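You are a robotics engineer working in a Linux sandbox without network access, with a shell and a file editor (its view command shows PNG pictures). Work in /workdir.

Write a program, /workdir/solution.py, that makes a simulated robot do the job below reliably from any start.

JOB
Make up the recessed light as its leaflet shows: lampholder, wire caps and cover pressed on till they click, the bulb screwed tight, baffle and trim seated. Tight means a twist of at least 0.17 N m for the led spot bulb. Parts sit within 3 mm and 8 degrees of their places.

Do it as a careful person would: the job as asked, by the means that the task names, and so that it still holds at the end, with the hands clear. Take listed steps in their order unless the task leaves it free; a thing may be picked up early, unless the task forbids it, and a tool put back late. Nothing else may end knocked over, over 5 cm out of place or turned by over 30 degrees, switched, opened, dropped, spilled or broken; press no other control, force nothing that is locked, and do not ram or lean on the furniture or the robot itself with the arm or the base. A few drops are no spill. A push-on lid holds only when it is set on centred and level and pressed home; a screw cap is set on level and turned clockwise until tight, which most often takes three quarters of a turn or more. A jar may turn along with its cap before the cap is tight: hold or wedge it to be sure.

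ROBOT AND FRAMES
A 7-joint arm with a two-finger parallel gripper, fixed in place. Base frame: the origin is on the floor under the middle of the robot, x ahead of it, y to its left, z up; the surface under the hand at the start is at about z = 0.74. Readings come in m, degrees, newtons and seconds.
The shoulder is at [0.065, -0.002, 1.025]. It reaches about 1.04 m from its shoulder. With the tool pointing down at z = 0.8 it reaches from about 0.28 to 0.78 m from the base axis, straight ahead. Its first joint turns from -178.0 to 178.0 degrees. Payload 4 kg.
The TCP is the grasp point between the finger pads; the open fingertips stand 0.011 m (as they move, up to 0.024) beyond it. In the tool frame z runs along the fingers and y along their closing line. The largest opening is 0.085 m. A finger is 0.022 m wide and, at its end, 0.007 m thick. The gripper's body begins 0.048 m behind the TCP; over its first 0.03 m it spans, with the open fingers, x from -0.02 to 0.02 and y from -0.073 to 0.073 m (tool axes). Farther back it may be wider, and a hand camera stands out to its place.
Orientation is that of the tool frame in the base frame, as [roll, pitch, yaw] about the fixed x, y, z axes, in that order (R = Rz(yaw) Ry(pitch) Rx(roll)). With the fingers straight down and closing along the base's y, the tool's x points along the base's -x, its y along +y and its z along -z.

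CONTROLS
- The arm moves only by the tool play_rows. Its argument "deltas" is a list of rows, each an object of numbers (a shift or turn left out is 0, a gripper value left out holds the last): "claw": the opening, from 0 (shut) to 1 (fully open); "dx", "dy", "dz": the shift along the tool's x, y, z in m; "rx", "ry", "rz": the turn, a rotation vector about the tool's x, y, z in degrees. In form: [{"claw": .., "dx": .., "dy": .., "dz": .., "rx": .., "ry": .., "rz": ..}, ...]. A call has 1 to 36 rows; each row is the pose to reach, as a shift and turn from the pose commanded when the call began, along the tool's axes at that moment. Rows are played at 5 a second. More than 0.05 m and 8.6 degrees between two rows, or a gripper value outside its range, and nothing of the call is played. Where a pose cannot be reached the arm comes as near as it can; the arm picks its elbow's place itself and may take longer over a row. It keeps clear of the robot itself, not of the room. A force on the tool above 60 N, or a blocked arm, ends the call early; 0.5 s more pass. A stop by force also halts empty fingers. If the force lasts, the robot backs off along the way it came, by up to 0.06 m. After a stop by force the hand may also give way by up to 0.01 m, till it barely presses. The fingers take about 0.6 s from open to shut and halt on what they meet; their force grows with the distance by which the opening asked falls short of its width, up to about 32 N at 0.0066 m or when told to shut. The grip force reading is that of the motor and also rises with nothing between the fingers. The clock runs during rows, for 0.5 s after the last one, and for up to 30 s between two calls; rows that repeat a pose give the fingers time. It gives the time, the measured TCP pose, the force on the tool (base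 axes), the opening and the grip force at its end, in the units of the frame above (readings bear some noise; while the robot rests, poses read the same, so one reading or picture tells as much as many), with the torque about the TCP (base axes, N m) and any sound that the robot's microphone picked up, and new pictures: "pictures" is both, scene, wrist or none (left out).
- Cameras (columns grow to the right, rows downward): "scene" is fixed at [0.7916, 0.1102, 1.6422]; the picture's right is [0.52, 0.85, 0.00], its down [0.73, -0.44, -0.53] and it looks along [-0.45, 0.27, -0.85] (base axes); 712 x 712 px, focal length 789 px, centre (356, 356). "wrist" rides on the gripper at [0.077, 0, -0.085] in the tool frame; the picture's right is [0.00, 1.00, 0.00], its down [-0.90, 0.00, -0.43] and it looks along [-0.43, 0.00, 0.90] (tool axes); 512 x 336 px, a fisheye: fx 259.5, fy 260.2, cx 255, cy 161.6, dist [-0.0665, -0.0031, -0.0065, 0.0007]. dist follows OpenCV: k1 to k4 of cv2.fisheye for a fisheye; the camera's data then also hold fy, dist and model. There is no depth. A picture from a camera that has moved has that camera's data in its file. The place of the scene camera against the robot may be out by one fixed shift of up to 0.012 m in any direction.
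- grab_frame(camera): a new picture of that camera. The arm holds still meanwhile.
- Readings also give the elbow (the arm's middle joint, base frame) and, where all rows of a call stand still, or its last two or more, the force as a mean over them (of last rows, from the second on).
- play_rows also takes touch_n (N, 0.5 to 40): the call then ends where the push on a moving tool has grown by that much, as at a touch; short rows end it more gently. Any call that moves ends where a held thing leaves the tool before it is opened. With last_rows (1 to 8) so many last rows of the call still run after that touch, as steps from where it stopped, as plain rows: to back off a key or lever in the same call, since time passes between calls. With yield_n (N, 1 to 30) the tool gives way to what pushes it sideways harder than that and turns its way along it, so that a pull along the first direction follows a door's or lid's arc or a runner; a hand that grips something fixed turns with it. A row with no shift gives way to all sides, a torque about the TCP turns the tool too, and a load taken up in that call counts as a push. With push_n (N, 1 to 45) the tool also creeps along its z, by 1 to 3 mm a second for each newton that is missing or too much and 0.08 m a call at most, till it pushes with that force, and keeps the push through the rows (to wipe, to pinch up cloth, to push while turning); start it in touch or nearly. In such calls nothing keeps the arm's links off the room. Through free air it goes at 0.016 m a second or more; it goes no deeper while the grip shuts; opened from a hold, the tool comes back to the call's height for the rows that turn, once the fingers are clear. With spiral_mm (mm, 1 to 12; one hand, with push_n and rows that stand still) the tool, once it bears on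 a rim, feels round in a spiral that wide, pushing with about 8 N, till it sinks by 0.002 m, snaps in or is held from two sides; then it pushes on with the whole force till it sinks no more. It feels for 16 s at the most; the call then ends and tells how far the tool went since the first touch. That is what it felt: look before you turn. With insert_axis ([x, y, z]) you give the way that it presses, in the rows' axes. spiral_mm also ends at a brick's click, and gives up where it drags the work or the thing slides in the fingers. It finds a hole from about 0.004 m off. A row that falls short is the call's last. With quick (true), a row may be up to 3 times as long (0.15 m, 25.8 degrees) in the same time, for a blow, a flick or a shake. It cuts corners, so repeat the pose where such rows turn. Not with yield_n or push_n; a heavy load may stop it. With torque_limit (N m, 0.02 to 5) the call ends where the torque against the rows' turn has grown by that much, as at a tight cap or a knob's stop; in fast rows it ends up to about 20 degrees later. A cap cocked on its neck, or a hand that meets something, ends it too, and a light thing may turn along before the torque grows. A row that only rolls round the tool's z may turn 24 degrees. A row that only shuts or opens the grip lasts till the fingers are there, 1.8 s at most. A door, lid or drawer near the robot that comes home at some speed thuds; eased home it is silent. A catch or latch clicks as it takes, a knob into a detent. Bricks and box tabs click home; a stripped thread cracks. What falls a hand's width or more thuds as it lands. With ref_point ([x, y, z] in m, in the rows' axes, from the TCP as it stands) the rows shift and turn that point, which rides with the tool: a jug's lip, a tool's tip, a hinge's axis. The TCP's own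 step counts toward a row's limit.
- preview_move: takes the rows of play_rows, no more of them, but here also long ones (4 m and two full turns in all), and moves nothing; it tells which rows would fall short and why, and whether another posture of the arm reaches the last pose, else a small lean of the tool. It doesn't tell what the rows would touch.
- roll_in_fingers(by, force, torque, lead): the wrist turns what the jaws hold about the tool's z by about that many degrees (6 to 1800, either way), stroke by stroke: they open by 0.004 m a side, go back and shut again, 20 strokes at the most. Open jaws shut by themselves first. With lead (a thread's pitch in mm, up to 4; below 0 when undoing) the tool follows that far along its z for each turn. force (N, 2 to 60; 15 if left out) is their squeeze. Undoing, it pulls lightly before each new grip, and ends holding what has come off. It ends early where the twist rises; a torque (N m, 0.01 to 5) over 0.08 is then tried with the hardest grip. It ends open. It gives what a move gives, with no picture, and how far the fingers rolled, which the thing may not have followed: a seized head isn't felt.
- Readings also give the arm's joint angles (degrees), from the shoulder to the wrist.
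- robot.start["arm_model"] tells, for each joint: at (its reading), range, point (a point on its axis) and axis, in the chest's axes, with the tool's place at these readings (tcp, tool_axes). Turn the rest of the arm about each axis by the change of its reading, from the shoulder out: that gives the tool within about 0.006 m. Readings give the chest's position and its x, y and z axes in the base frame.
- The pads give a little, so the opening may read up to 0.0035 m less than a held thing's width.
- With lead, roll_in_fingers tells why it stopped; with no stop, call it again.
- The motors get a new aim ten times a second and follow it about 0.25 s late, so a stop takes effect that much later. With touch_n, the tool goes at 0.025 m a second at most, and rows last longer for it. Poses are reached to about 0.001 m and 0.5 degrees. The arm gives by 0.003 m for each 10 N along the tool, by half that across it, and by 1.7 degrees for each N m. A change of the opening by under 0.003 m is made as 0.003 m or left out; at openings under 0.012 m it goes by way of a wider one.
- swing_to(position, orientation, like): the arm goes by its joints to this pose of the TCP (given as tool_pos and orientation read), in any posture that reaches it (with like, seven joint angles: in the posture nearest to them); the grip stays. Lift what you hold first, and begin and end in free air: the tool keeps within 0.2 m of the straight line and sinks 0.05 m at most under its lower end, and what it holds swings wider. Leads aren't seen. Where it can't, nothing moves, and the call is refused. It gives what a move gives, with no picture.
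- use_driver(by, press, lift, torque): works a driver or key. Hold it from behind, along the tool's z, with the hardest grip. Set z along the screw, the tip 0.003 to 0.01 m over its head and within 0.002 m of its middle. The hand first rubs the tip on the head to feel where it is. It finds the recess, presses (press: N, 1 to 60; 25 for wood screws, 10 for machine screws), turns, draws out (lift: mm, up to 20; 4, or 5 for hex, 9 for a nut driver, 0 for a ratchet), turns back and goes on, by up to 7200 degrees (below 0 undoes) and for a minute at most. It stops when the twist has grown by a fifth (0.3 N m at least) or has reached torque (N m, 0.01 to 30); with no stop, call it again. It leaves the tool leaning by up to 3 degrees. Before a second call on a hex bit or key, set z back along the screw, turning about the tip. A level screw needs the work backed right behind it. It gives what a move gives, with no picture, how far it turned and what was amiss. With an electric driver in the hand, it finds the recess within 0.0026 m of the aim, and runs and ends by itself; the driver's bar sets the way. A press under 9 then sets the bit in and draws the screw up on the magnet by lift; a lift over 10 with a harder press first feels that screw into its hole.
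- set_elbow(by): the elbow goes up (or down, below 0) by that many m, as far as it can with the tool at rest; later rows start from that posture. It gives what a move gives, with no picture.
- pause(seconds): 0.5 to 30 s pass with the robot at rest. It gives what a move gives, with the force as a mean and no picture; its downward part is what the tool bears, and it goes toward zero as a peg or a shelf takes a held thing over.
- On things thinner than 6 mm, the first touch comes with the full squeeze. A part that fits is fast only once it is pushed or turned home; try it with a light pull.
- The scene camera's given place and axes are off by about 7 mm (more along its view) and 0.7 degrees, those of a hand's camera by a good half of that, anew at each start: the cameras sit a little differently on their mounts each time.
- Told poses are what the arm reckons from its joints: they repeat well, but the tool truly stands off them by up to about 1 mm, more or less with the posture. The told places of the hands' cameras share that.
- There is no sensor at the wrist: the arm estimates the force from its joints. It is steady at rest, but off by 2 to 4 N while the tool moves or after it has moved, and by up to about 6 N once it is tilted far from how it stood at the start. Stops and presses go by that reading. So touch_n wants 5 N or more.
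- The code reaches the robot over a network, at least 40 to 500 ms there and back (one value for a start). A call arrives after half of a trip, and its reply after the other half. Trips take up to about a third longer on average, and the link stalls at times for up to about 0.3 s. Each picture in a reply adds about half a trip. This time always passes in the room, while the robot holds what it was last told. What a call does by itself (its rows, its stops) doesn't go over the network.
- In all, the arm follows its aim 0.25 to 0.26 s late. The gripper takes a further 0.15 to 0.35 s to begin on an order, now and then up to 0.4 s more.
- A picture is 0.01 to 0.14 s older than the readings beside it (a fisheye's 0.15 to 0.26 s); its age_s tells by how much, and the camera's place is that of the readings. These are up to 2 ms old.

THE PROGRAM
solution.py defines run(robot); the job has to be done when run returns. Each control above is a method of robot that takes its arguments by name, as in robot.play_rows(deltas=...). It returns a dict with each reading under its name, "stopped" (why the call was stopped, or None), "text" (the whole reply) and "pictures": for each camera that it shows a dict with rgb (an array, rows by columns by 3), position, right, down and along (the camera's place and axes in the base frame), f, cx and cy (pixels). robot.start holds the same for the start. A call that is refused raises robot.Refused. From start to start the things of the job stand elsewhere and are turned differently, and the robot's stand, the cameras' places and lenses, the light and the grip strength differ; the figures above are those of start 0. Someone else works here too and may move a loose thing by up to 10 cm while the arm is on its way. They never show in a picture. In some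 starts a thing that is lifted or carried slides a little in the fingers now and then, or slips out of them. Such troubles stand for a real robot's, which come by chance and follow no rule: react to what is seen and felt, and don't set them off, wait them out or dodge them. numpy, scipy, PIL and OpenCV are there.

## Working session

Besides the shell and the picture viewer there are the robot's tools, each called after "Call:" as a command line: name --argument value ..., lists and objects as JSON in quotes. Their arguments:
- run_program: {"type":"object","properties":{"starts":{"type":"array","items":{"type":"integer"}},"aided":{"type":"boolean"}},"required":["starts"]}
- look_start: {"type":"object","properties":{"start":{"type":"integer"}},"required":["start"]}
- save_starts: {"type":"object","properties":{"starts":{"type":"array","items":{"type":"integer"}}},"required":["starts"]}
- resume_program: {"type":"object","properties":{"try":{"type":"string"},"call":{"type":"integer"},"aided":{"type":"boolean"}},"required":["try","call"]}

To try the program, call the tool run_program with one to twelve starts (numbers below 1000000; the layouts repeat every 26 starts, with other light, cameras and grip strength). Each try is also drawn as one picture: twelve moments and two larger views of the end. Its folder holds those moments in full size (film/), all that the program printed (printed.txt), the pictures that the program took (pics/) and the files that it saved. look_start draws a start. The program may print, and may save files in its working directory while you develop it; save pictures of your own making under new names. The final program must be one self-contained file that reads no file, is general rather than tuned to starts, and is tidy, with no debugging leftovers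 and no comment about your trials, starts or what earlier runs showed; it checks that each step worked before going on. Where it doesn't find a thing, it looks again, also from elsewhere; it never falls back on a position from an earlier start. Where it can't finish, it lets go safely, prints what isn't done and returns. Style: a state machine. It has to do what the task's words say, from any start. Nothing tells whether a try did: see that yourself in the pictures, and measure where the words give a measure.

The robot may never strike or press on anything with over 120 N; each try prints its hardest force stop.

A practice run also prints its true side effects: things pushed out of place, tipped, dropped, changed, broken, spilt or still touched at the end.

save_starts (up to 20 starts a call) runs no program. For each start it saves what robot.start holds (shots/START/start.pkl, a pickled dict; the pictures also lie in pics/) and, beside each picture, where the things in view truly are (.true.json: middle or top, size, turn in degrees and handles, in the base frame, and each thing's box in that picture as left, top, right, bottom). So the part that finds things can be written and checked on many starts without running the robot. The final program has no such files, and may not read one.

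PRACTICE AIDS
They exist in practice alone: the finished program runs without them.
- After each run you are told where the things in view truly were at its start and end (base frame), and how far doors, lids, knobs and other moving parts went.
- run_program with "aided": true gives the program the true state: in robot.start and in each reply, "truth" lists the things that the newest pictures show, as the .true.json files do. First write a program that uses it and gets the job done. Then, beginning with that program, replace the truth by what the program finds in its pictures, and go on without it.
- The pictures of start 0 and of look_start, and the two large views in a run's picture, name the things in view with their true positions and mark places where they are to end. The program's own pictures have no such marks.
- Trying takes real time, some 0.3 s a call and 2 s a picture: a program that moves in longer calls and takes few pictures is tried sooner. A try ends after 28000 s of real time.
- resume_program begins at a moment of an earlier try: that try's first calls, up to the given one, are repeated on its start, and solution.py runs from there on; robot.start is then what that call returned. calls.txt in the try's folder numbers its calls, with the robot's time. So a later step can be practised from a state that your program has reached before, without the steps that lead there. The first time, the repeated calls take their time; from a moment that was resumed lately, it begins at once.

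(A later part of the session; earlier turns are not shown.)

```bash
cd /workdir; cat dev/p4_bench.py
```

```text
# ---------------------------------------------------------------- what is where

class Thing:
    """A thing on the bench. `view` is the picture that its pose was taken from."""

    def __init__(self, shape, pose, quality=1.0, view=None):
        self.shape, self.pose, self.quality, self.view = shape, pose, quality, view
        self.fixed = shape in (HOUSING, LEAFLET)

    @property
    def middle(self):
        return self.pose(self.shape.middle)

    @property
    def range(self):
        return np.linalg.norm(self.view.eye.p - self.middle) if self.view else 0.3


class Bench:
    """The things found so far, kept up to date from each picture."""

    def __init__(self, housing, leaflet):
        self.housing, self.leaflet = housing, leaflet
        self.things = [Thing(HOUSING, housing), Thing(LEAFLET, leaflet)]
        self.mirages = []
        self.table_marks = [leaflet([x, y, 0]) for x in (-0.2, 0.2) for y in (0, 0.15)]

    def solids(self, without=None):
        return [solid for thing in self.things if thing is not without for solid in solids_of(thing.shape, thing.pose)]

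    def loose(self, shape):
        return [thing for thing in self.things if thing.shape is shape and not thing.fixed]

    def left(self, shape):
        return shape.count - sum(thing.shape is shape and thing.fixed for thing in self.things)

    def forget(self, thing):
        self.things = [other for other in self.things if other is not thing]

    def hidden(self, points, view, things):
        """Which points lie inside or behind one of the things."""
        rays = points + np.arange(0, 0.2, 0.003)[:, None, None] * unit(view.eye.p - points)
        gaps = [solid.gap(rays) for thing in things for solid in solids_of(thing.shape, thing.pose)]
        return (np.min(gaps, axis=(0, 1)) < 0) if gaps else np.zeros(len(points), bool)

    def in_plain_sight(self, thing, view):
        points = thing.pose(thing.shape.hull[::max(1, len(thing.shape.hull) // 20)])
        others = [other for other in self.things if other is not thing]
        shown = view.shows(points) & ~self.hidden(points, view, others)
        return np.linalg.norm(view.eye.p - thing.middle) < 0.3 and shown.mean() > 0.85

    def enter(self, new):
        """Takes in a sighting, unless it is off the bench or a part of something seen better."""
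        x, y, _ = self.housing.inverse()(new.middle)
        if new.quality < 0.6 or not (-0.42 < x < 0.52 and -0.32 < y < 0.34):
            return
        doubted = any(shape is new.shape and np.linalg.norm(p - new.middle) < 0.02 for shape, p in self.mirages)
        if doubted and new.quality < 0.9 and new.range > 0.24:
            return
        for old in self.loose(new.shape):
            apart = np.linalg.norm(old.middle - new.middle)
            if apart < new.shape.radius + 0.007:
                better = new.quality - 0.8 * new.range > old.quality - 0.8 * old.range - 0.03 * (old.view is not new.view)
                if better or old.view is None or (apart > 0.006 and old.view is not new.view and new.range < 0.3 and new.quality > 0.85):
                    old.pose, old.quality, old.view = new.pose, new.quality, new.view
                return
        rivals = [thing for thing in self.things if thing.fixed or thing.shape is STAND or new.quality < 0.8]
        if not self.hidden(new.pose([UP * new.shape.height * 0.6]), new.view, rivals)[0]:
            self.things.append(new)

    def observe(self, view):
        """Takes in all that a picture shows on the table."""
        for shape, finder in FINDERS.items():
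            for found in sorted(finder(view, TABLE) if self.left(shape) else (), key=lambda f: -f.quality):
                self.enter(Thing(shape, found.pose, found.quality, view))
        for thing in list(self.things):
            if not thing.fixed and thing.view is not view and self.in_plain_sight(thing, view):
                there = fit(thing.shape, thing.pose, [view])
                if there.quality < 0.45 or (thing.shape is CAP and orangeness(view, there.pose(CAP.middle)) < 0.35):
                    self.forget(thing)
        for shape in FINDERS:
            ranked = sorted(self.loose(shape), key=lambda thing: -thing.quality - 0.1 * (thing.view is view))
            for thing in ranked[self.left(shape):]:
                if thing.quality < 0.8 or not self.left(shape):
                    self.forget(thing)

    def mark_table(self):
        """Notes that there is table under everything now known."""
        self.table_marks += [thing.middle for thing in self.things if thing.quality > 0.8 and thing.shape is not LEAFLET]

    def on_table(self, points):
        """How far points lie inside the part of the table that things were seen on."""
        sides = ConvexHull(np.array(self.table_marks)[:, :2]).equations
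        return -(points[..., :2] @ sides[:, :2].T + sides[:, 2]).max(-1)

    def harm(self, places):
        """How likely a part that fell from these places is to be lost: from high up, near an edge or over a hollow."""
        inside, height = self.on_table(places), places[..., 2] - TABLE
        over_hollow = np.min([solid._replace(wall=0).side(places)
                              for solid in solids_of(HOUSING, self.housing) if solid.wall], axis=0) < 0.015
        return 1 + height / 0.03 * (0.5 + 8 * np.exp(-inside / 0.1)) + 12 * over_hollow + 1000 * np.maximum(-inside, 0)

    def grid(self):
        x, y = np.meshgrid(np.arange(-0.36, 0.48, 0.015), np.arange(-0.27, 0.3, 0.015))
        return self.housing(np.stack([x, y, 0 * x], axis=-1))

    def free_spots(self, thing, foot):
        """Places well inside the table and the arm's reach with room round them, the handiest first."""
        spots = self.grid().reshape(-1, 3)
        inside = self.on_table(spots)
        room = np.min([solid._replace(wall=0).gap(spots) for solid in self.solids(thing)], axis=0) - thing.shape.radius
        reach = np.linalg.norm((spots - foot)[:, :2], axis=1)
        cost = (100 * np.linalg.norm((spots - thing.middle)[:, :2], axis=1) + 1000 * np.maximum(0.06 - room, 0)
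                + 500 * np.maximum(np.abs(reach - 0.51) - 0.11, 0) + 1000 * np.maximum(0.025 - inside, 0))
        chosen = []
        for k in np.argsort(cost):
            if room[k] > 0.012 and inside[k] > 0 and all(np.linalg.norm(spots[k] - s) > 0.04 for s, _ in chosen):
                chosen.append((spots[k], cost[k]))
            if len(chosen) == 6:
                break
        return chosen


# ---------------------------------------------------------------- choosing grasps

# How the fingers take a part: the tool's pose in the part's frame, and the opening that they shut to.
# A hold that isn't `final` serves only to move the part to a better place on the table.
# `span` is how wide the part lies between the fingers before they shut.
Hold = namedtuple("Hold", "tool width cost final span")


def hold(point, depth, width, slant, cost, final=True):
    """The fingertips `depth` beyond a point of the part, slanted from its axis about their closing line."""
    R = tool_down(0, slant)
    return Hold(Pose(np.array(point) - R[:, 2] * (fingertip(width) - depth), R), width, cost, final, width)


def turning_hold(slant):
    """A hold near one end of an overturned cover."""
    return hold((-0.03 * np.sign(slant), 0, COVER.height), 0.0, 0.060, slant, 0, False)


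def edge_hold(side):
    """A hold by the faces of a trim ring that stands on its edge."""
    straight = hold((0, 0, 0), 0.014, 0.0105, 0, 20, False)
    return straight._replace(tool=Pose(np.array([0, -0.075 * side, 0.0128]), turn([90 * side, 0, 0])) @ straight.tool)


def slants(least, most, step=15):
    return sorted({sign * slant for slant in range(least, most + 1, step) for sign in (1, -1)})


HOLDS = {
    HOLDER: [hold((0, 0, 0.026), 0.007, 0.038, s, 0.3 * abs(s), abs(s) <= 15) for s in slants(0, 105)]
    + [hold((0, 0, 0.012), 0.007, 0.038, s, 30, False) for s in slants(120, 165)],
    BULB: [hold((0, 0, 0.0555), 0.012, 0.050, s, 0.3 * abs(abs(s) - 34) + 20 * (s > 0), abs(s) < 80)
           for s in slants(14, 144, 10)]
    + [hold((0, 0, 0.012), 0.006, 0.026, s, 40, False) for s in slants(60, 135)],
    CAP: [hold((0, 0, 0.0115), depth, 0.014, s, 0.3 * abs(s) + 20 * (depth < 0.005))
          for s in slants(0, 15) for depth in (0.004, 0.009)]
    + [hold((0, 0, 0.0115), 0.004, 0.014, s, 0.5 * abs(abs(s) - 45) + 4 * (s > 0), False)
       for s in slants(31, 59, 7) + slants(75, 90)]
    + [hold((0, 0, 0.0075), 0.004, 0.014, s, 25, False) for s in slants(105, 135)],
    COVER: [hold((x, 0, 0.0), 0.0, 0.060, s, 0.4 * abs(s) + 500 * abs(x), abs(x) < 0.04 and abs(s) <= 40)
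            for s in slants(0, 50, 10) for x in (0, -0.015, 0.015, -0.03, 0.03, -0.045, 0.045)]
    + [turning_hold(s) for s in slants(120, 132, 6)]
    + [hold((0, 0, COVER.height), 0.0, 0.060, s, 5, False) for s in slants(150, 180)],
    BAFFLE: [hold((0, y, 0.019 + 0.00012 * abs(s)), 0.0, 0.008, s, abs(s)) for s in slants(0, 15) for y in (-0.063, 0.063)],
    TRIM: [hold((0, y, 0.002), 0.0, 0.0225, s, 0.4 * abs(s)) for s in slants(0, 36, 12) for y in (-0.0638, 0.0638)]
    + [edge_hold(side) for side in (1, -1)],
}
LEAST_WIDTH = {HOLDER: 0.038, BULB: 0.050, CAP: 0.014, COVER: 0.060}
HOVER = 0.045
DETOUR, TIGHT = 45, 70

# `grip` is the part's pose in the tool frame; `play` is how far each finger opens off it.
Grasp = namedtuple("Grasp", "tool posture grip hold play cost")
Move = namedtuple("Move", "grasp place play final cost")


def hover(tool):
    """The pose over a part that the hand comes from and goes back to, moving along its pads."""
    return tool.shifted(HOVER * unit(UP - tool.R[2, 1] * tool.R[:, 1]))


def settled(shape, pose):
    """Where a part that is put down in a pose comes to rest."""
    if shape is TRIM and pose.axis[2] < 0.9:
        return level(at_height(pose(shape.middle) - 0.025 * heading(bearing(pose.axis)), TABLE))
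    if shape is not COVER or not 0.1 < pose.axis[2] < 0.5:
        return pose
    yaw = bearing(-pose.axis)
    return level(at_height(pose.p + 0.04 * heading(yaw), TABLE), yaw)


class Planner:
    """Chooses how to take a part and where to put it, within the arm's reach and the room round the hand."""

    def __init__(self, arm, bench):
        self.arm, self.bench = arm, bench

    def snags(self, thing):
        """How often taking a part has gone wrong where it lies now."""
        return sum(np.linalg.norm(tool.p - thing.middle) < 0.04 for tool in self.arm.failed)

    def strain(self, tools, width, plays, solids):
        """The cost of working at each tool pose (inf where it can't be done), the fingers' play and the posture."""
        cost, play = np.full(len(tools), np.inf), np.zeros(len(tools))
        if not tools:
            return cost, play, np.zeros((0, 7))
        hovers = [hover(tool) for tool in tools]
        (low, posture), (high, above) = self.arm.ease(tools), self.arm.ease(hovers)
        margin = np.minimum(low, high)
        able = np.nonzero((margin > 7) & (np.abs(posture - above).max(1) < 45))[0]
        wrist = hand(width)[hand(width)[:, 2] < -0.03]
        able = able[clearance(wrist, [tools[k] for k in able], [TABLE_TOP]) > 0.006]
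        for poses in (tools, hovers):
            able = able[clearance(hand(width), [poses[k] for k in able], solids, 0.002) > 0.0005]
        for each in plays:
            gap = clearance(hand(width + 2 * each), [tools[k] for k in able], solids, 0.01)
            tight = 3000 * (0.01 - gap) + 2500 * (plays[0] - each) + 15000 * np.maximum(0.004 - gap, 0)
            better = (gap > 0.0015) & (tight < cost[able])
            cost[able[better]], play[able[better]] = tight[better], each
            able = able[gap < 0.01]
        cost += 2 * np.maximum(20 - margin, 0) + np.maximum(np.abs(posture[:, 0]) - 75, 0) + 6 * (posture[:, 5] < 0)
        for k in np.nonzero(np.isfinite(cost))[0]:
            cost[k] += 40 * (self.arm.setbacks(tools[k]) + self.arm.setbacks(hovers[k]))
        return cost, play, posture

    def grasps(self, shape, pose, solids, final_only=False):
        """For each hold that can be had on a part, the best way to get it."""
        floor = pose(shape.hull)[:, 2].min()
        spins = [pose @ level([0, 0, 0], spin) for spin in range(0, 360, 180 if shape is COVER else 15)]
        options = []
        for each in HOLDS[shape]:
            for spun in spins if each.final or not final_only else ():
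                tool = spun @ each.tool
                if tool.axis[2] < -0.46 and abs(tool.R[2, 1]) < {CAP: 0.14, TRIM: 0.72}.get(shape, 0.52):
                    up = unit(UP - tool.R[2, 1] * tool.R[:, 1])
                    tips = tool(hand(each.width)[hand(each.width)[:, 2] > 0])
                    options.append((each, spun, tool.shifted(up * max(0, floor + 0.0013 - tips[:, 2].min()) / up[2])))
        return self.rated(options, solids)

    def pinches(self, shape, pose, solids):
        """Ways to pinch a part across however it lies, askew, shallow or off centre if need be."""
        middle, hull, core = pose(shape.middle), pose(shape.hull), pose(shape.edges[0].points)
        floor, top = hull[:, 2].min() + 0.0013, hull[:, 2].max()
        friction_cone = circle(0.36, 1.0, 12)[:, [0, 2, 1]]
        offsets = np.array(list(product(np.linspace(-1, 1, 7) * (0.003 + 0.7 * shape.radius), np.linspace(0, 0.85, 6))))
        options = []
        for yaw, slant in product(bearing(self.bench.housing.R[:, 0]) + np.arange(0, 360, 5), slants(0, 45)):
            R = tool_down(yaw, slant)
            across = (hull - middle) @ R[:, 1]
            span = np.ceil(np.ptp(across) * 500) / 500
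            tips = (at_height(middle, floor + 0.011 * abs(R[2, 0])) + R[:, 1] * (across.min() + across.max()) / 2
                    + offsets @ [heading(yaw), UP * (top - floor)])
            good = np.full(len(tips), span < 0.074)
            for side in (1, -1):
                rim = core[np.argmax(core @ R @ friction_cone.T * side, axis=0)]
                face = (np.vstack([rim + k * (rim.mean(0) - rim) for k in (0.1, 0.4, 0.7, 1)]) - tips[:, None]) @ R
                good &= ((np.abs(face[..., 0]) < 0.007) & (face[..., 2] < -0.0045) & (face[..., 2] > -0.03)).any(1)
            for tip in tips[good]:
                tool = Pose(tip - R[:, 2] * fingertip(span), R)
                off_centre = np.linalg.norm(tip - 0.006 * R[:, 2] - core.mean(0)) / shape.radius
                cost = 20 * off_centre + 0.3 * abs(slant) + 1000 * (span - LEAST_WIDTH[shape])
                options.append((Hold(pose.inverse() @ tool, LEAST_WIDTH[shape], cost, False, span), pose, tool))
        return self.rated(options, solids)

    def rated(self, options, solids):
        """The grasps that can be had of the options (hold, part's pose, tool's pose): one for each hold, the best first."""
        best = {}
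        for span in {each.span for each, _, _ in options}:
            alike = [option for option in options if option[0].span == span]
            strains = self.strain([tool for _, _, tool in alike], span, (0.008, 0.005, 0.0025), solids)
            for (each, spun, tool), cost, play, posture in zip(alike, *strains):
                cost += each.cost + 25 * abs(tool.R[2, 1])
                if np.isfinite(cost) and (id(each) not in best or cost < best[id(each)].cost):
                    best[id(each)] = Grasp(tool, posture, tool.inverse() @ spun, each, play, cost)
        return sorted(best.values(), key=lambda grasp: grasp.cost)

    def placings(self, grasp, places, solids, final):
        """The moves that bring a grasped part to one of the places, the best first."""
        places = [place for place in places if (place @ grasp.grip.inverse()).axis[2] < (-0.25 if final else -0.46)]
        tools = [place @ grasp.grip.inverse() for place in places]
        costs, plays, postures = self.strain(tools, grasp.hold.span, (0.005, 0.002), solids)
        costs += 0.06 * np.abs(postures - grasp.posture).max(1) + 15 * (postures[:, 5] * grasp.posture[5] < 0)
        return [Move(grasp, places[k], plays[k], final, grasp.cost + costs[k])
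                for k in np.argsort(costs) if np.isfinite(costs[k])]

    def homes(self, shape, home):
        return [home @ level([0, 0, 0], spin) for spin in range(0, 360, 180 if shape is COVER else 15)]

    def straight_home(self, shape, grasps, home, solids):
        best = None
        for grasp in grasps:
            if grasp.hold.final and (best is None or grasp.cost < best.cost - 3):
                for move in self.placings(grasp, self.homes(shape, home), solids, True)[:1]:
                    best = move if best is None or move.cost < best.cost else best
        return best

    def rests(self, thing, spot, upright, solids):
        """The ways to put a part down at a spot: upright, or else such that it is easily taken up and turned.

        A cover or trim ring that can't be laid flat is stood on its edge, leaning so that it falls the right way."""
        shape, yaws = thing.shape, range(0, 360, 20)
        overturned = shape is COVER and thing.pose.axis[2] < 0
        if upright and overturned:
            poses = [lying(COVER, spot, yaw, 18) for yaw in yaws]
        elif upright and shape is TRIM and thing.pose.axis[2] < 0.8:
            poses = [resting(TRIM, spot, turn(UP * yaw) @ turn([tilt, 0, 0])) for yaw in yaws for tilt in (0, 45)]
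        elif upright:
            return [level(spot, yaw) for yaw in yaws] if shape is not BULB else []
        elif overturned or shape in (HOLDER, BULB, CAP):
            poses = [reversed_ends(COVER, level(spot, yaw)) if overturned else
                     lying(shape, spot, yaw, BULB_RISE * (shape is BULB)) @ level([0, 0, 0], 180) for yaw in yaws]
            onward = turning_hold(-126) if overturned else hold(shape.middle, 0.0, 2 * shape.radius, -45, 0)
            costs = self.strain([pose @ onward.tool for pose in poses], onward.width, (0.008,), solids)[0]
            poses = [pose for pose, cost in zip(poses, costs) if cost <= min(costs.min() + 8, 25)]
        else:
            return []
        return [pose @ level([0, 0, 0], spin) for pose in poses for spin in (0, 180)]

    def ways_aside(self, thing, grasps, manner):
        """The moves that put a part down at a free spot, "upright", "handy" or "as held", the best first."""
        solids, moves = self.bench.solids(thing), []
        for spot, cost in self.bench.free_spots(thing, self.arm.kin.foot) if grasps else ():
            if moves and moves[0].cost < grasps[0].cost + cost + 5:
                break
            if manner == "as held":
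                held = grasps[0].tool @ grasps[0].grip
                places = [resting(thing.shape, spot, turn(UP * yaw) @ held.R) for yaw in range(0, 360, 20)]
            else:
                places = self.rests(thing, spot, manner == "upright", solids)
            moves += [move._replace(cost=move.cost + cost)
                      for grasp in grasps for move in self.placings(grasp, places, solids, False)[:1]]
            moves.sort(key=lambda move: move.cost)
        return moves

    def plan(self, thing, pose, home, detours=2):
        """The best move home, else to a resting place from which at most `detours` - 1 more are needed."""
        solids = self.bench.solids(thing)
        grasps = self.grasps(thing.shape, pose, solids, not detours)
        direct = self.straight_home(thing.shape, grasps, home, solids)
        if not detours or not grasps or (direct and direct.cost < DETOUR + 15):
            return direct
        options = [direct] if direct else []
        for manner in ("upright", "handy"):
            for move in self.ways_aside(thing, grasps[:8], manner)[:3]:
                if options and move.cost + DETOUR > min(option.cost for option in options):
                    break
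                then = self.plan(thing, settled(thing.shape, move.place), home, detours - 1)
                if then:
                    options.append(move._replace(cost=move.cost + DETOUR + then.cost))
                    break
        return min(options, key=lambda move: move.cost, default=None)

    def rescue(self, thing):
        """A move that only takes a part out of a tight place, or None."""
        grasps = self.pinches(thing.shape, thing.pose, self.bench.solids(thing)) if thing.shape in LEAST_WIDTH else []
        return next(iter(self.ways_aside(thing, grasps[:4], "as held")), None)

    def safest_track(self, start, end, radius, reach):
        """The track over the bench with the least harm from a fall along it, for a load of a radius, within a reach."""
        cells = self.bench.grid()
        for solid in self.arm.solids:
            cells[..., 2] = np.maximum(cells[..., 2], solid.top * (solid._replace(wall=0).side(cells) < radius))
        index, cells = np.arange(cells[..., 0].size).reshape(cells.shape[:2]), cells.reshape(-1, 3) + UP * 0.011
        out = np.linalg.norm((cells - self.arm.kin.foot)[:, :2], axis=1)
        harm = self.bench.harm(cells) + 1000 * np.maximum(np.maximum(out - reach, 0.33 - out), 0)
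        a, b = np.hstack([[p.ravel(), q.ravel()] for p, q in (
            (index[1:], index[:-1]), (index[:, 1:], index[:, :-1]),
            (index[1:, 1:], index[:-1, :-1]), (index[1:, :-1], index[:-1, 1:]))])
        graph = coo_matrix((np.linalg.norm(cells[a] - cells[b], axis=1) * (harm[a] + harm[b]), (a, b)), (len(cells),) * 2)
        first, last = (np.argmin(np.linalg.norm((cells - p)[:, :2], axis=1)) for p in (start, end))
        onward, path = dijkstra(graph, False, last, True)[1], [first]
        while path[-1] != last:
            path.append(onward[path[-1]])
        return np.vstack([start, gaussian_filter1d(cells[path], 1.5, axis=0, mode="nearest")[1:-1], end])

    def carry_way(self, goal, margin):
        """The way to a goal on which the load would come to least harm in a fall, or None if the arm has none."""
        arm, middle = self.arm, self.arm.load.mean(0)
        start, end = arm.pose(middle), goal(middle)
        radius = np.linalg.norm((arm.load - middle) @ goal.R[:2].T, axis=1).max() + margin + 0.01
        share, length = np.linspace(0, 1, 20)[:, None], np.linalg.norm(end - start)
        aside = np.sin(np.pi * share) * np.cross(UP, unit(at_height(end - start, 0)))
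        tracks = [start + share * (end - start) + bow * aside for bow in (0, -0.08, 0.08, -0.16, 0.16) if abs(bow) <= length]
        tracks += [self.safest_track(start, end, radius, reach) for reach in (0.76, 0.7, 0.64) if length > 0.05]

        def risk(way):
            poses = [arm.pose] + way + [goal]
            lowest = np.array([at_height(pose(middle), pose(arm.load)[:, 2].min()) for pose in poses])
            harm = self.bench.harm(lowest)
            return (harm[1:] + harm[:-1]) @ np.maximum(np.linalg.norm(np.diff(lowest, axis=0), axis=1), 0.018)

        ways = [way for track in tracks for way in arm.low_ways(track, goal, margin)]
        return next(filter(arm.can_follow, sorted(ways, key=risk)), None)

    def pressing(self, point, width, solids, slants=(0,)):
        """The easiest tool pose with the fingertips on a point, or None."""
        tools = [Pose(point - R[:, 2] * fingertip(width) + UP * 0.011 * abs(R[2, 0]), R)
                 for R in (tool_down(yaw, slant) for yaw in range(0, 360, 15) for slant in slants)]
        costs = (self.strain(tools, width, (0.0,), solids)[0] + [0.5 * angle_between(tool.axis, -UP) for tool in tools]
                 + 0.05 * np.abs(self.arm.ease(tools)[1] - self.arm.joints).max(1))
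        return tools[np.argmin(costs)] if np.isfinite(costs.min()) else None

    def slide(self, thing):
        """A free way along the table to where a part that can't be gripped can be, or None."""
        solids, options = self.bench.solids(thing), []
        inward = bearing(self.arm.kin.foot - thing.pose.p)
        for shift in (length * heading(inward + off) for length in (0.04, 0.07, 0.1) for off in slants(0, 90, 30)):
            end = thing.pose.shifted(shift)
            gaps = clearance(thing.shape.hull, between(thing.pose, end, 10), solids)
            if gaps.min() >= min(0.008, gaps[0] - 0.0005) and self.bench.on_table(end.p) > 0:
                options += [(grasp.cost + 100 * np.linalg.norm(shift), shift)
                            for grasp in self.grasps(thing.shape, end, solids)[:1]]
        return min(options, key=lambda option: option[0])[1] if options else None
```

```bash
cd /workdir; cat dev/p2_view.py
```

```text
# ---------------------------------------------------------------- the hand

CAMERA_AT = np.array([0.077, 0.0, -0.085])
CAMERA_LEAN = 25.5
FULL_OPEN = 0.085


def fingertip(width):
    """How far the fingertips stand beyond the TCP at an opening."""
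    return float(np.interp(width, [0.0, 0.02, 0.038, 0.05, 0.06, 0.07, 0.085],
                           [0.024, 0.0245, 0.0238, 0.0225, 0.0205, 0.0175, 0.011]))


def hand_boxes(width):
    """The gripper as boxes in the tool frame: (low corner, high corner) each."""
    half, tip = width / 2, fingertip(width)
    outer = np.interp(width, [0.0, 0.05, 0.085], [0.063, 0.069, 0.075])
    middle = (half + 0.027 + outer) / 2
    finger = [((-0.011, half, tip - 0.038), (0.011, half + 0.007, tip)),
              ((-0.008, half + 0.007, tip - 0.042), (0.008, half + 0.013, tip - 0.007)),
              ((-0.016, half, tip - 0.055), (0.016, half + 0.027, tip - 0.040)),
              ((-0.020, max(half - 0.015, 0), tip - 0.072), (0.020, middle + 0.004, tip - 0.055)),
              ((-0.020, 0.0, -0.098), (0.020, outer, tip - 0.072))]
    mirrored = [((lo[0], -hi[1], lo[2]), (hi[0], -lo[1], hi[2])) for lo, hi in finger]
    body = [((-0.038, -0.038, -0.27), (0.038, 0.038, -0.103)),
            ((-0.057, -0.018, -0.125), (-0.03, 0.018, -0.083)),
            ((0.064, -0.014, -0.122), (0.099, 0.014, -0.088)),
            ((0.03, -0.047, -0.172), (0.082, 0.047, -0.14))]
    return np.array(finger + mirrored + body)


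# ---------------------------------------------------------------- pictures

class View:
    """One picture of the hand camera. `mount` is the turn and shift that corrects its told pose."""

    def __init__(self, picture, tool, width, mount):
        self.rgb = picture["rgb"].astype(np.float32)
        u, _, vt = np.linalg.svd(np.column_stack([picture[k] for k in ("right", "down", "along")]))
        self.told = Pose(np.array(picture["position"]), u @ vt)
        self.focal = np.array([picture["f"], picture["fy"]])
        self.centre = np.array([picture["cx"], picture["cy"]])
        self.dist = np.array(picture["dist"])
        self.tool, self.width = tool, width
        self.remount(mount)
        self.table = self.table_colour()
        red, green, blue = cv2.split(self.rgb / self.table)
        self.channels = {"red": red, "blue": blue, "light": (red + green + blue) / 3, "warm": red - blue,
                         "orange": red - (green + blue) / 2, "yellow": green - blue}

    def remount(self, mount):
        self.eye = self.told @ Pose(mount[3:], turn(mount[:3]))

    def table_colour(self):
        """The bare wood's colour in this picture, which all colours are compared with."""
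        pixels = np.mgrid[4:self.rgb.shape[1]:6, 4:self.rgb.shape[0]:6].reshape(2, -1).T
        colours = self.rgb[pixels[:, 1], pixels[:, 0]] + 1
        red, green, blue = colours.T
        wood = (red > 1.08 * blue) & (red < 2.1 * blue) & (red < 1.45 * green) & (red > 80)
        if wood.sum() < 50:
            return np.array([190, 160, 130], np.float32)
        wood &= green >= np.percentile(green[wood], 40)
        return np.median(colours[wood], axis=0)

    def bend(self, theta):
        return theta * np.polyval([*self.dist[::-1], 1.0], theta ** 2)

    def project(self, points):
        c = (points - self.eye.p) @ self.eye.R
        r = np.maximum(np.hypot(c[..., 0], c[..., 1]), 1e-9)
        theta = np.minimum(np.arctan2(r, c[..., 2]), 1.3)
        return c[..., :2] * (self.bend(theta) / r)[..., None] * self.focal + self.centre

    def sample(self, channel, pixels):
        pixels = pixels.astype(np.float32)
        flat = pixels.reshape(-1, pixels.shape[-2], 2)
        values = cv2.remap(self.channels[channel], flat, None, cv2.INTER_LINEAR, borderMode=cv2.BORDER_REPLICATE)
        return values.reshape(pixels.shape[:-1])

    def read(self, channel, points):
        return self.sample(channel, self.project(points))

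    def shows(self, points, slack=0.003):
        """Which points lie in the picture with no part of the gripper in front of them."""
        pixels = self.project(points)
        height, width = self.rgb.shape[:2]
        seen = ((pixels[..., 1] > 3) & (pixels[..., 1] < height - 12)
                & (np.linalg.norm(pixels - self.centre, axis=-1) < width / 2 - 10))
        into_tool = self.tool.inverse()
        eye = into_tool(self.eye.p).astype(np.float32)
        ray = (into_tool(points[seen]) - eye + 1e-9).astype(np.float32)
        free = np.ones(len(ray), bool)
        for low, high in hand_boxes(self.width)[:10].astype(np.float32):
            a, b = (low - slack - eye) / ray, (high + slack - eye) / ray
            enter, leave = np.minimum(a, b).max(1), np.maximum(a, b).min(1)
            free &= (enter > leave) | (enter > 1)
        seen[seen] = free
        return seen


def viewpoint(target, distance, yaw, pitch=0.0, aim=12.0):
    """The tool pose that shows a target at a distance, `aim` degrees above the picture's middle."""
    R = tool_down(yaw, pitch)
    a = np.radians(CAMERA_LEAN - aim)
    return Pose(target - R @ (CAMERA_AT + distance * np.array([-np.sin(a), 0, np.cos(a)])), R)


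# ---------------------------------------------------------------- shapes and their fit to pictures

def circle(radius, z, n=48):
    return radius * heading(np.arange(n) * 360 / n) + z * UP


def lathe(*profile):
    return np.vstack([circle(radius, z) for radius, z in profile])


def rectangle(hx, hy, z, x=0.0):
    return np.array([[x - hx, -hy, z], [x + hx, -hy, z], [x + hx, hy, z], [x - hx, hy, z]])


def block(hx, hy, height):
    return np.vstack([rectangle(hx, hy, 0), rectangle(hx, hy, height)])


# The outline of the convex hull of `points`. `inside` is +1 where the channel is higher inside it, 0 if either.
# An edge with `facing` is flat and shows from that side of the shape (+1: its top) only.
# Where it runs into the outline of the points `joins`, it is left out.
Edge = namedtuple("Edge", "points channel inside facing samples joins", defaults=(0, 48, None))


class Shape:
    """A thing's edges, with the origin in the middle of the end that goes down.

    `rings` is what a round thing puts in the way when upright: (radius, top, wall or 0) each."""

    def __init__(self, name, height, edges, hull=None, rings=(), count=1):
        self.name, self.height, self.edges, self.rings, self.count = name, height, edges, rings, count
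        self.hull = edges[0].points if hull is None else hull
        self.middle = UP * height / 2
        self.radius = np.linalg.norm(self.hull[:, :2], axis=1).max()


def outline(edge, eye):
    """Evenly spread points of an edge as seen from the eye, and a step along the edge at each."""
    along = unit(edge.points.mean(0) - eye)
    if edge.facing and along[2] * edge.facing > -0.15:
        return None
    across = unit(np.cross(along, np.eye(3)[np.argmin(np.abs(along))]))
    plane = np.column_stack([across, np.cross(along, across)])

    def flatten(points):
        return ((points - eye) @ plane / np.maximum((points - eye) @ along, 1e-3)[:, None]).astype(np.float32)

    flat = flatten(edge.points)
    order = cv2.convexHull(flat, returnPoints=False)[:, 0]
    order = np.r_[order, order[0]]
    length = np.r_[0, np.cumsum(np.linalg.norm(np.diff(flat[order], axis=0), axis=1))]
    at = (np.arange(edge.samples) + 0.5) / edge.samples * length[-1]
    points, ahead = (np.column_stack([np.interp(s, length, c) for c in edge.points[order].T])
                     for s in (at, at + length[-1] * 1e-3))
    if edge.joins is not None:
        other = cv2.convexHull(flatten(edge.joins))
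        free = np.array([cv2.pointPolygonTest(other, tuple(p), True) < -0.004 for p in flatten(points)])
        points, ahead = points[free], ahead[free]
    return (points, ahead - points) if len(points) > 3 else None


Match = namedtuple("Match", "view points pixels normals found")


def match_edges(shape, pose, view, reach, slack):
    """For each visible point on the shape's edges, the best picture edge within `reach` pixels."""
    parts = []
    steps = np.arange(-reach - 2, reach + 2.01, 0.5)
    for edge in shape.edges:
        seen = outline(edge, pose.inverse()(view.eye.p))
        if seen is None:
            continue
        points, step = seen
        pixels = view.project(pose(points))
        tangent = unit(view.project(pose(points + step)) - pixels)
        normals = tangent[:, ::-1] * (1, -1)
        normals *= np.sign((normals * (pixels - view.project(pose(edge.points.mean(0))))).sum(1))[:, None]
        grid = pixels[:, None] + steps[:, None] * normals[:, None]
        profile = np.mean([view.sample(edge.channel, grid + k * tangent[:, None]) for k in (-1, 0, 1)], axis=0)
        light = view.sample("light", grid).mean(1, keepdims=True)
        slope = -2 * gaussian_filter1d(profile, 1.4, axis=1, order=1) / (light + 0.15)
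        slope = slope * edge.inside if edge.inside else np.abs(slope)
        best = 4 + np.argmax((slope * (1 - 0.4 * (steps / reach) ** 2))[:, 4:-4], axis=1)
        rows = np.arange(len(best))
        for _ in range(2):
            best += np.argmax([slope[rows, best + k] for k in (-1, 0, 1)], axis=0) - 1
        before, peak, after = (slope[rows, best + k] for k in (-1, 0, 1))
        offset = steps[best] + 0.25 * np.clip((before - after) / np.minimum(before - 2 * peak + after, -1e-9), -1, 1)
        found = (peak > 0.025) & (peak >= before) & (peak >= after)
        keep = view.shows(pose(points), slack)
        parts.append([a[keep] for a in (points, pixels + offset[:, None] * normals, normals, found)])
    return Match(view, *(np.concatenate(column) for column in zip(*parts))) if parts else None


def misses(matches, pose):
    """How many pixels each matched picture edge lies off the shape's edge."""
    return np.concatenate([((m.view.project(pose(m.points)) - m.pixels) * m.normals).sum(1) for m in matches])


def solve(residuals, x, weights, scale):
    """A few robust Gauss-Newton steps, with a pull of the unknowns (in units of their spread) to zero."""
    for _ in range(2):
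        r = residuals(x)
        J = np.column_stack([(residuals(x + 1e-3 * e) - r) / 1e-3 for e in np.eye(len(x))])
        for _ in range(3):
            w = weights / (1 + (r / scale) ** 2)
            dx = -np.linalg.solve(J.T @ (J * w[:, None]) + np.eye(len(x)), J.T @ (w * r) + x)
            x, r = x + dx, r + J @ dx
    return x


ON_TABLE = (0.05, 0.05, 0, 0, 0, 60)
LEANING = (0.02, 0.02, 0.01, 15, 15, 15)
Fit = namedtuple("Fit", "pose quality")


def fit(shape, guess, views, spread=ON_TABLE, frame=None, reaches=(6, 3, 2), slack=0.003):
    """Moves a shape onto its edges in the views. `spread`: how far it may shift and turn in `frame`.

    The quality is the share of its visible edge that the pictures bear out."""
    spread = np.array(spread, float)
    pivot, axes = level(guess(shape.middle)) if frame is None else frame
    if shape.rings:
        spread[3:] *= np.abs(guess.axis @ axes) < 0.9
    free = spread > 0

    def moved(x):
        change = np.zeros(6)
        change[free] = x * spread[free]
        return guess.turned(turn(axes @ change[3:]), pivot).shifted(axes @ change[:3])

    x = np.zeros(free.sum())
    for reach in reaches:
        matches = [m for m in (match_edges(shape, moved(x), view, reach, slack) for view in views) if m]
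        found = np.concatenate([m.found for m in matches] + [np.zeros(0, bool)])
        if found.sum() < 10:
            return Fit(guess, 0.0)
        x = solve(lambda x: misses(matches, moved(x)), x, found * 1.0, max(0.6, reach / 4))
    tolerance = 0.8 + 0.1 / np.linalg.norm(views[0].eye.p - pivot)
    borne_out = found & (np.abs(misses(matches, moved(x))) < tolerance)
    return Fit(moved(x), borne_out.sum() / max(len(found), 0.5 * sum(e.samples for e in shape.edges)))


def fit_with_mount(shape, guess, views):
    """Fits a fixed, level shape to several views together with the camera's place on the hand."""
    spread = np.array([0.6, 0.6, 0.6, 0.005, 0.005, 0.005, 0.05, 0.05, 20])

    def moved(x):
        change = x * spread
        for view in views:
            view.remount(change[:6])
        return guess.turned(turn(UP * change[8]), guess.p).shifted([change[6], change[7], 0])

    x = np.zeros(9)
    for reach in (16, 12, 8, 5, 3, 2, 2):
        matches = [m for m in (match_edges(shape, moved(x), view, reach, 0.003) for view in views) if m]
        found = np.concatenate([m.found for m in matches])
        x = solve(lambda x: misses(matches, moved(x)), x, found * 0.5, max(0.6, reach / 4))
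    quality = np.mean(found & (np.abs(misses(matches, moved(x))) < 1.0))
    return Fit(moved(x), quality), (x * spread)[:6]


# ---------------------------------------------------------------- the things of the job (m)

# The housing's frame: on the table under the can's middle, x toward the splice box.
PLATE_TOP, CAN_FLOOR, SEAT_TOP, CAN_TOP, CAN_BORE = 0.019, 0.022, 0.0305, 0.090, 0.063
BOX_AT, BOX_TOP, BOX_HX, BOX_HY = 0.1185, 0.063, 0.025, 0.053
WIRE_PITCH, WIRE_TIP = 0.033, 0.051

HOUSING = Shape("housing", 0.0, [Edge(circle(CAN_BORE, CAN_TOP, 120), "light", -1, 1, 96),
                                 Edge(rectangle(BOX_HX, BOX_HY, BOX_TOP, BOX_AT), "light", -1, 1, 80),
                                 Edge(circle(0.0236, SEAT_TOP), "light", 1, 1, 32)])
STAND = Shape("stand", 0.020, [Edge(block(0.028, 0.028, 0.020), "yellow", 1),
                               Edge(circle(0.0138, 0.020), "red", -1, 1)])
HOLDER = Shape("lampholder", 0.038, [Edge(lathe((0.019, 0), (0.019, 0.038)), "blue", 1),
                                     Edge(circle(0.0134, 0.038), "blue", -1, 1)], rings=[(0.019, 0.038, 0)])
BULB_RISE = 16
BULB_BASE = lathe((0.011, 0), (0.013, 0.002), (0.013, 0.023))
BULB_BODY = lathe((0.013, 0.023), (0.0253, 0.047), (0.0253, 0.064), (0.024, 0.066))
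BULB_FACE = Edge(circle(0.021, 0.066), "yellow", 1, 1, 32)
BULB = Shape("bulb", 0.066, [Edge(BULB_BODY, "blue", 1, 0, 64), BULB_FACE],
             np.vstack([BULB_BASE, BULB_BODY]), rings=[(0.0253, 0.066, 0)])
HELD_BULB = Shape("bulb", 0.066, [Edge(BULB_BODY, "light", 0, 0, 64, BULB_BASE),
                                  Edge(BULB_BASE, "light", 0, 0, 40, BULB_BODY), BULB_FACE], rings=BULB.rings)
CAP = Shape("wire cap", 0.019, [Edge(lathe((0.0064, 0), (0.007, 0.0008), (0.007, 0.0175), (0.006, 0.019)), "orange", 1)],
            rings=[(0.007, 0.019, 0)], count=3)
COVER = Shape("cover", 0.011, [Edge(block(0.058, 0.030, 0.011), "red", -1, 0, 64),
                               Edge(rectangle(0.0083, 0.0185, 0.011), "yellow", 1, 1, 32)],
              np.mgrid[-0.058:0.058:9j, -0.03:0.03:5j, 0:0.011:2j].reshape(3, -1).T)
BAFFLE = Shape("baffle", 0.037, [Edge(lathe((0.035, 0), (0.067, 0.0215), (0.067, 0.0235), (0.063, 0.037)), "red", -1, 0, 72),
                                 Edge(circle(0.0333, 0.001), "red", 1, 1)],
               rings=[(0.067, 0.024, 0.008), (0.063, 0.037, 0.004), (0.06, 0.014, 0.027)])
TRIM = Shape("trim", 0.018, [Edge(lathe((0.0753, 0.0075), (0.0753, 0.0175)), "blue", 1, 0, 72),
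                             Edge(circle(0.0524, 0.018), "blue", -1, 1, 56)],
             lathe((0.058, 0), (0.075, 0.0075), (0.075, 0.018)), rings=[(0.075, 0.018, 0.0225)])
# The leaflet's frame: on the table under the middle of its front edge, y toward its back.
LEAFLET_SLOPE = 0.5
LEAFLET = Shape("leaflet", 0.265, [], np.array([[x, z * LEAFLET_SLOPE, z] for x in (-0.21, 0.21) for z in (0, 0.265)]))
```

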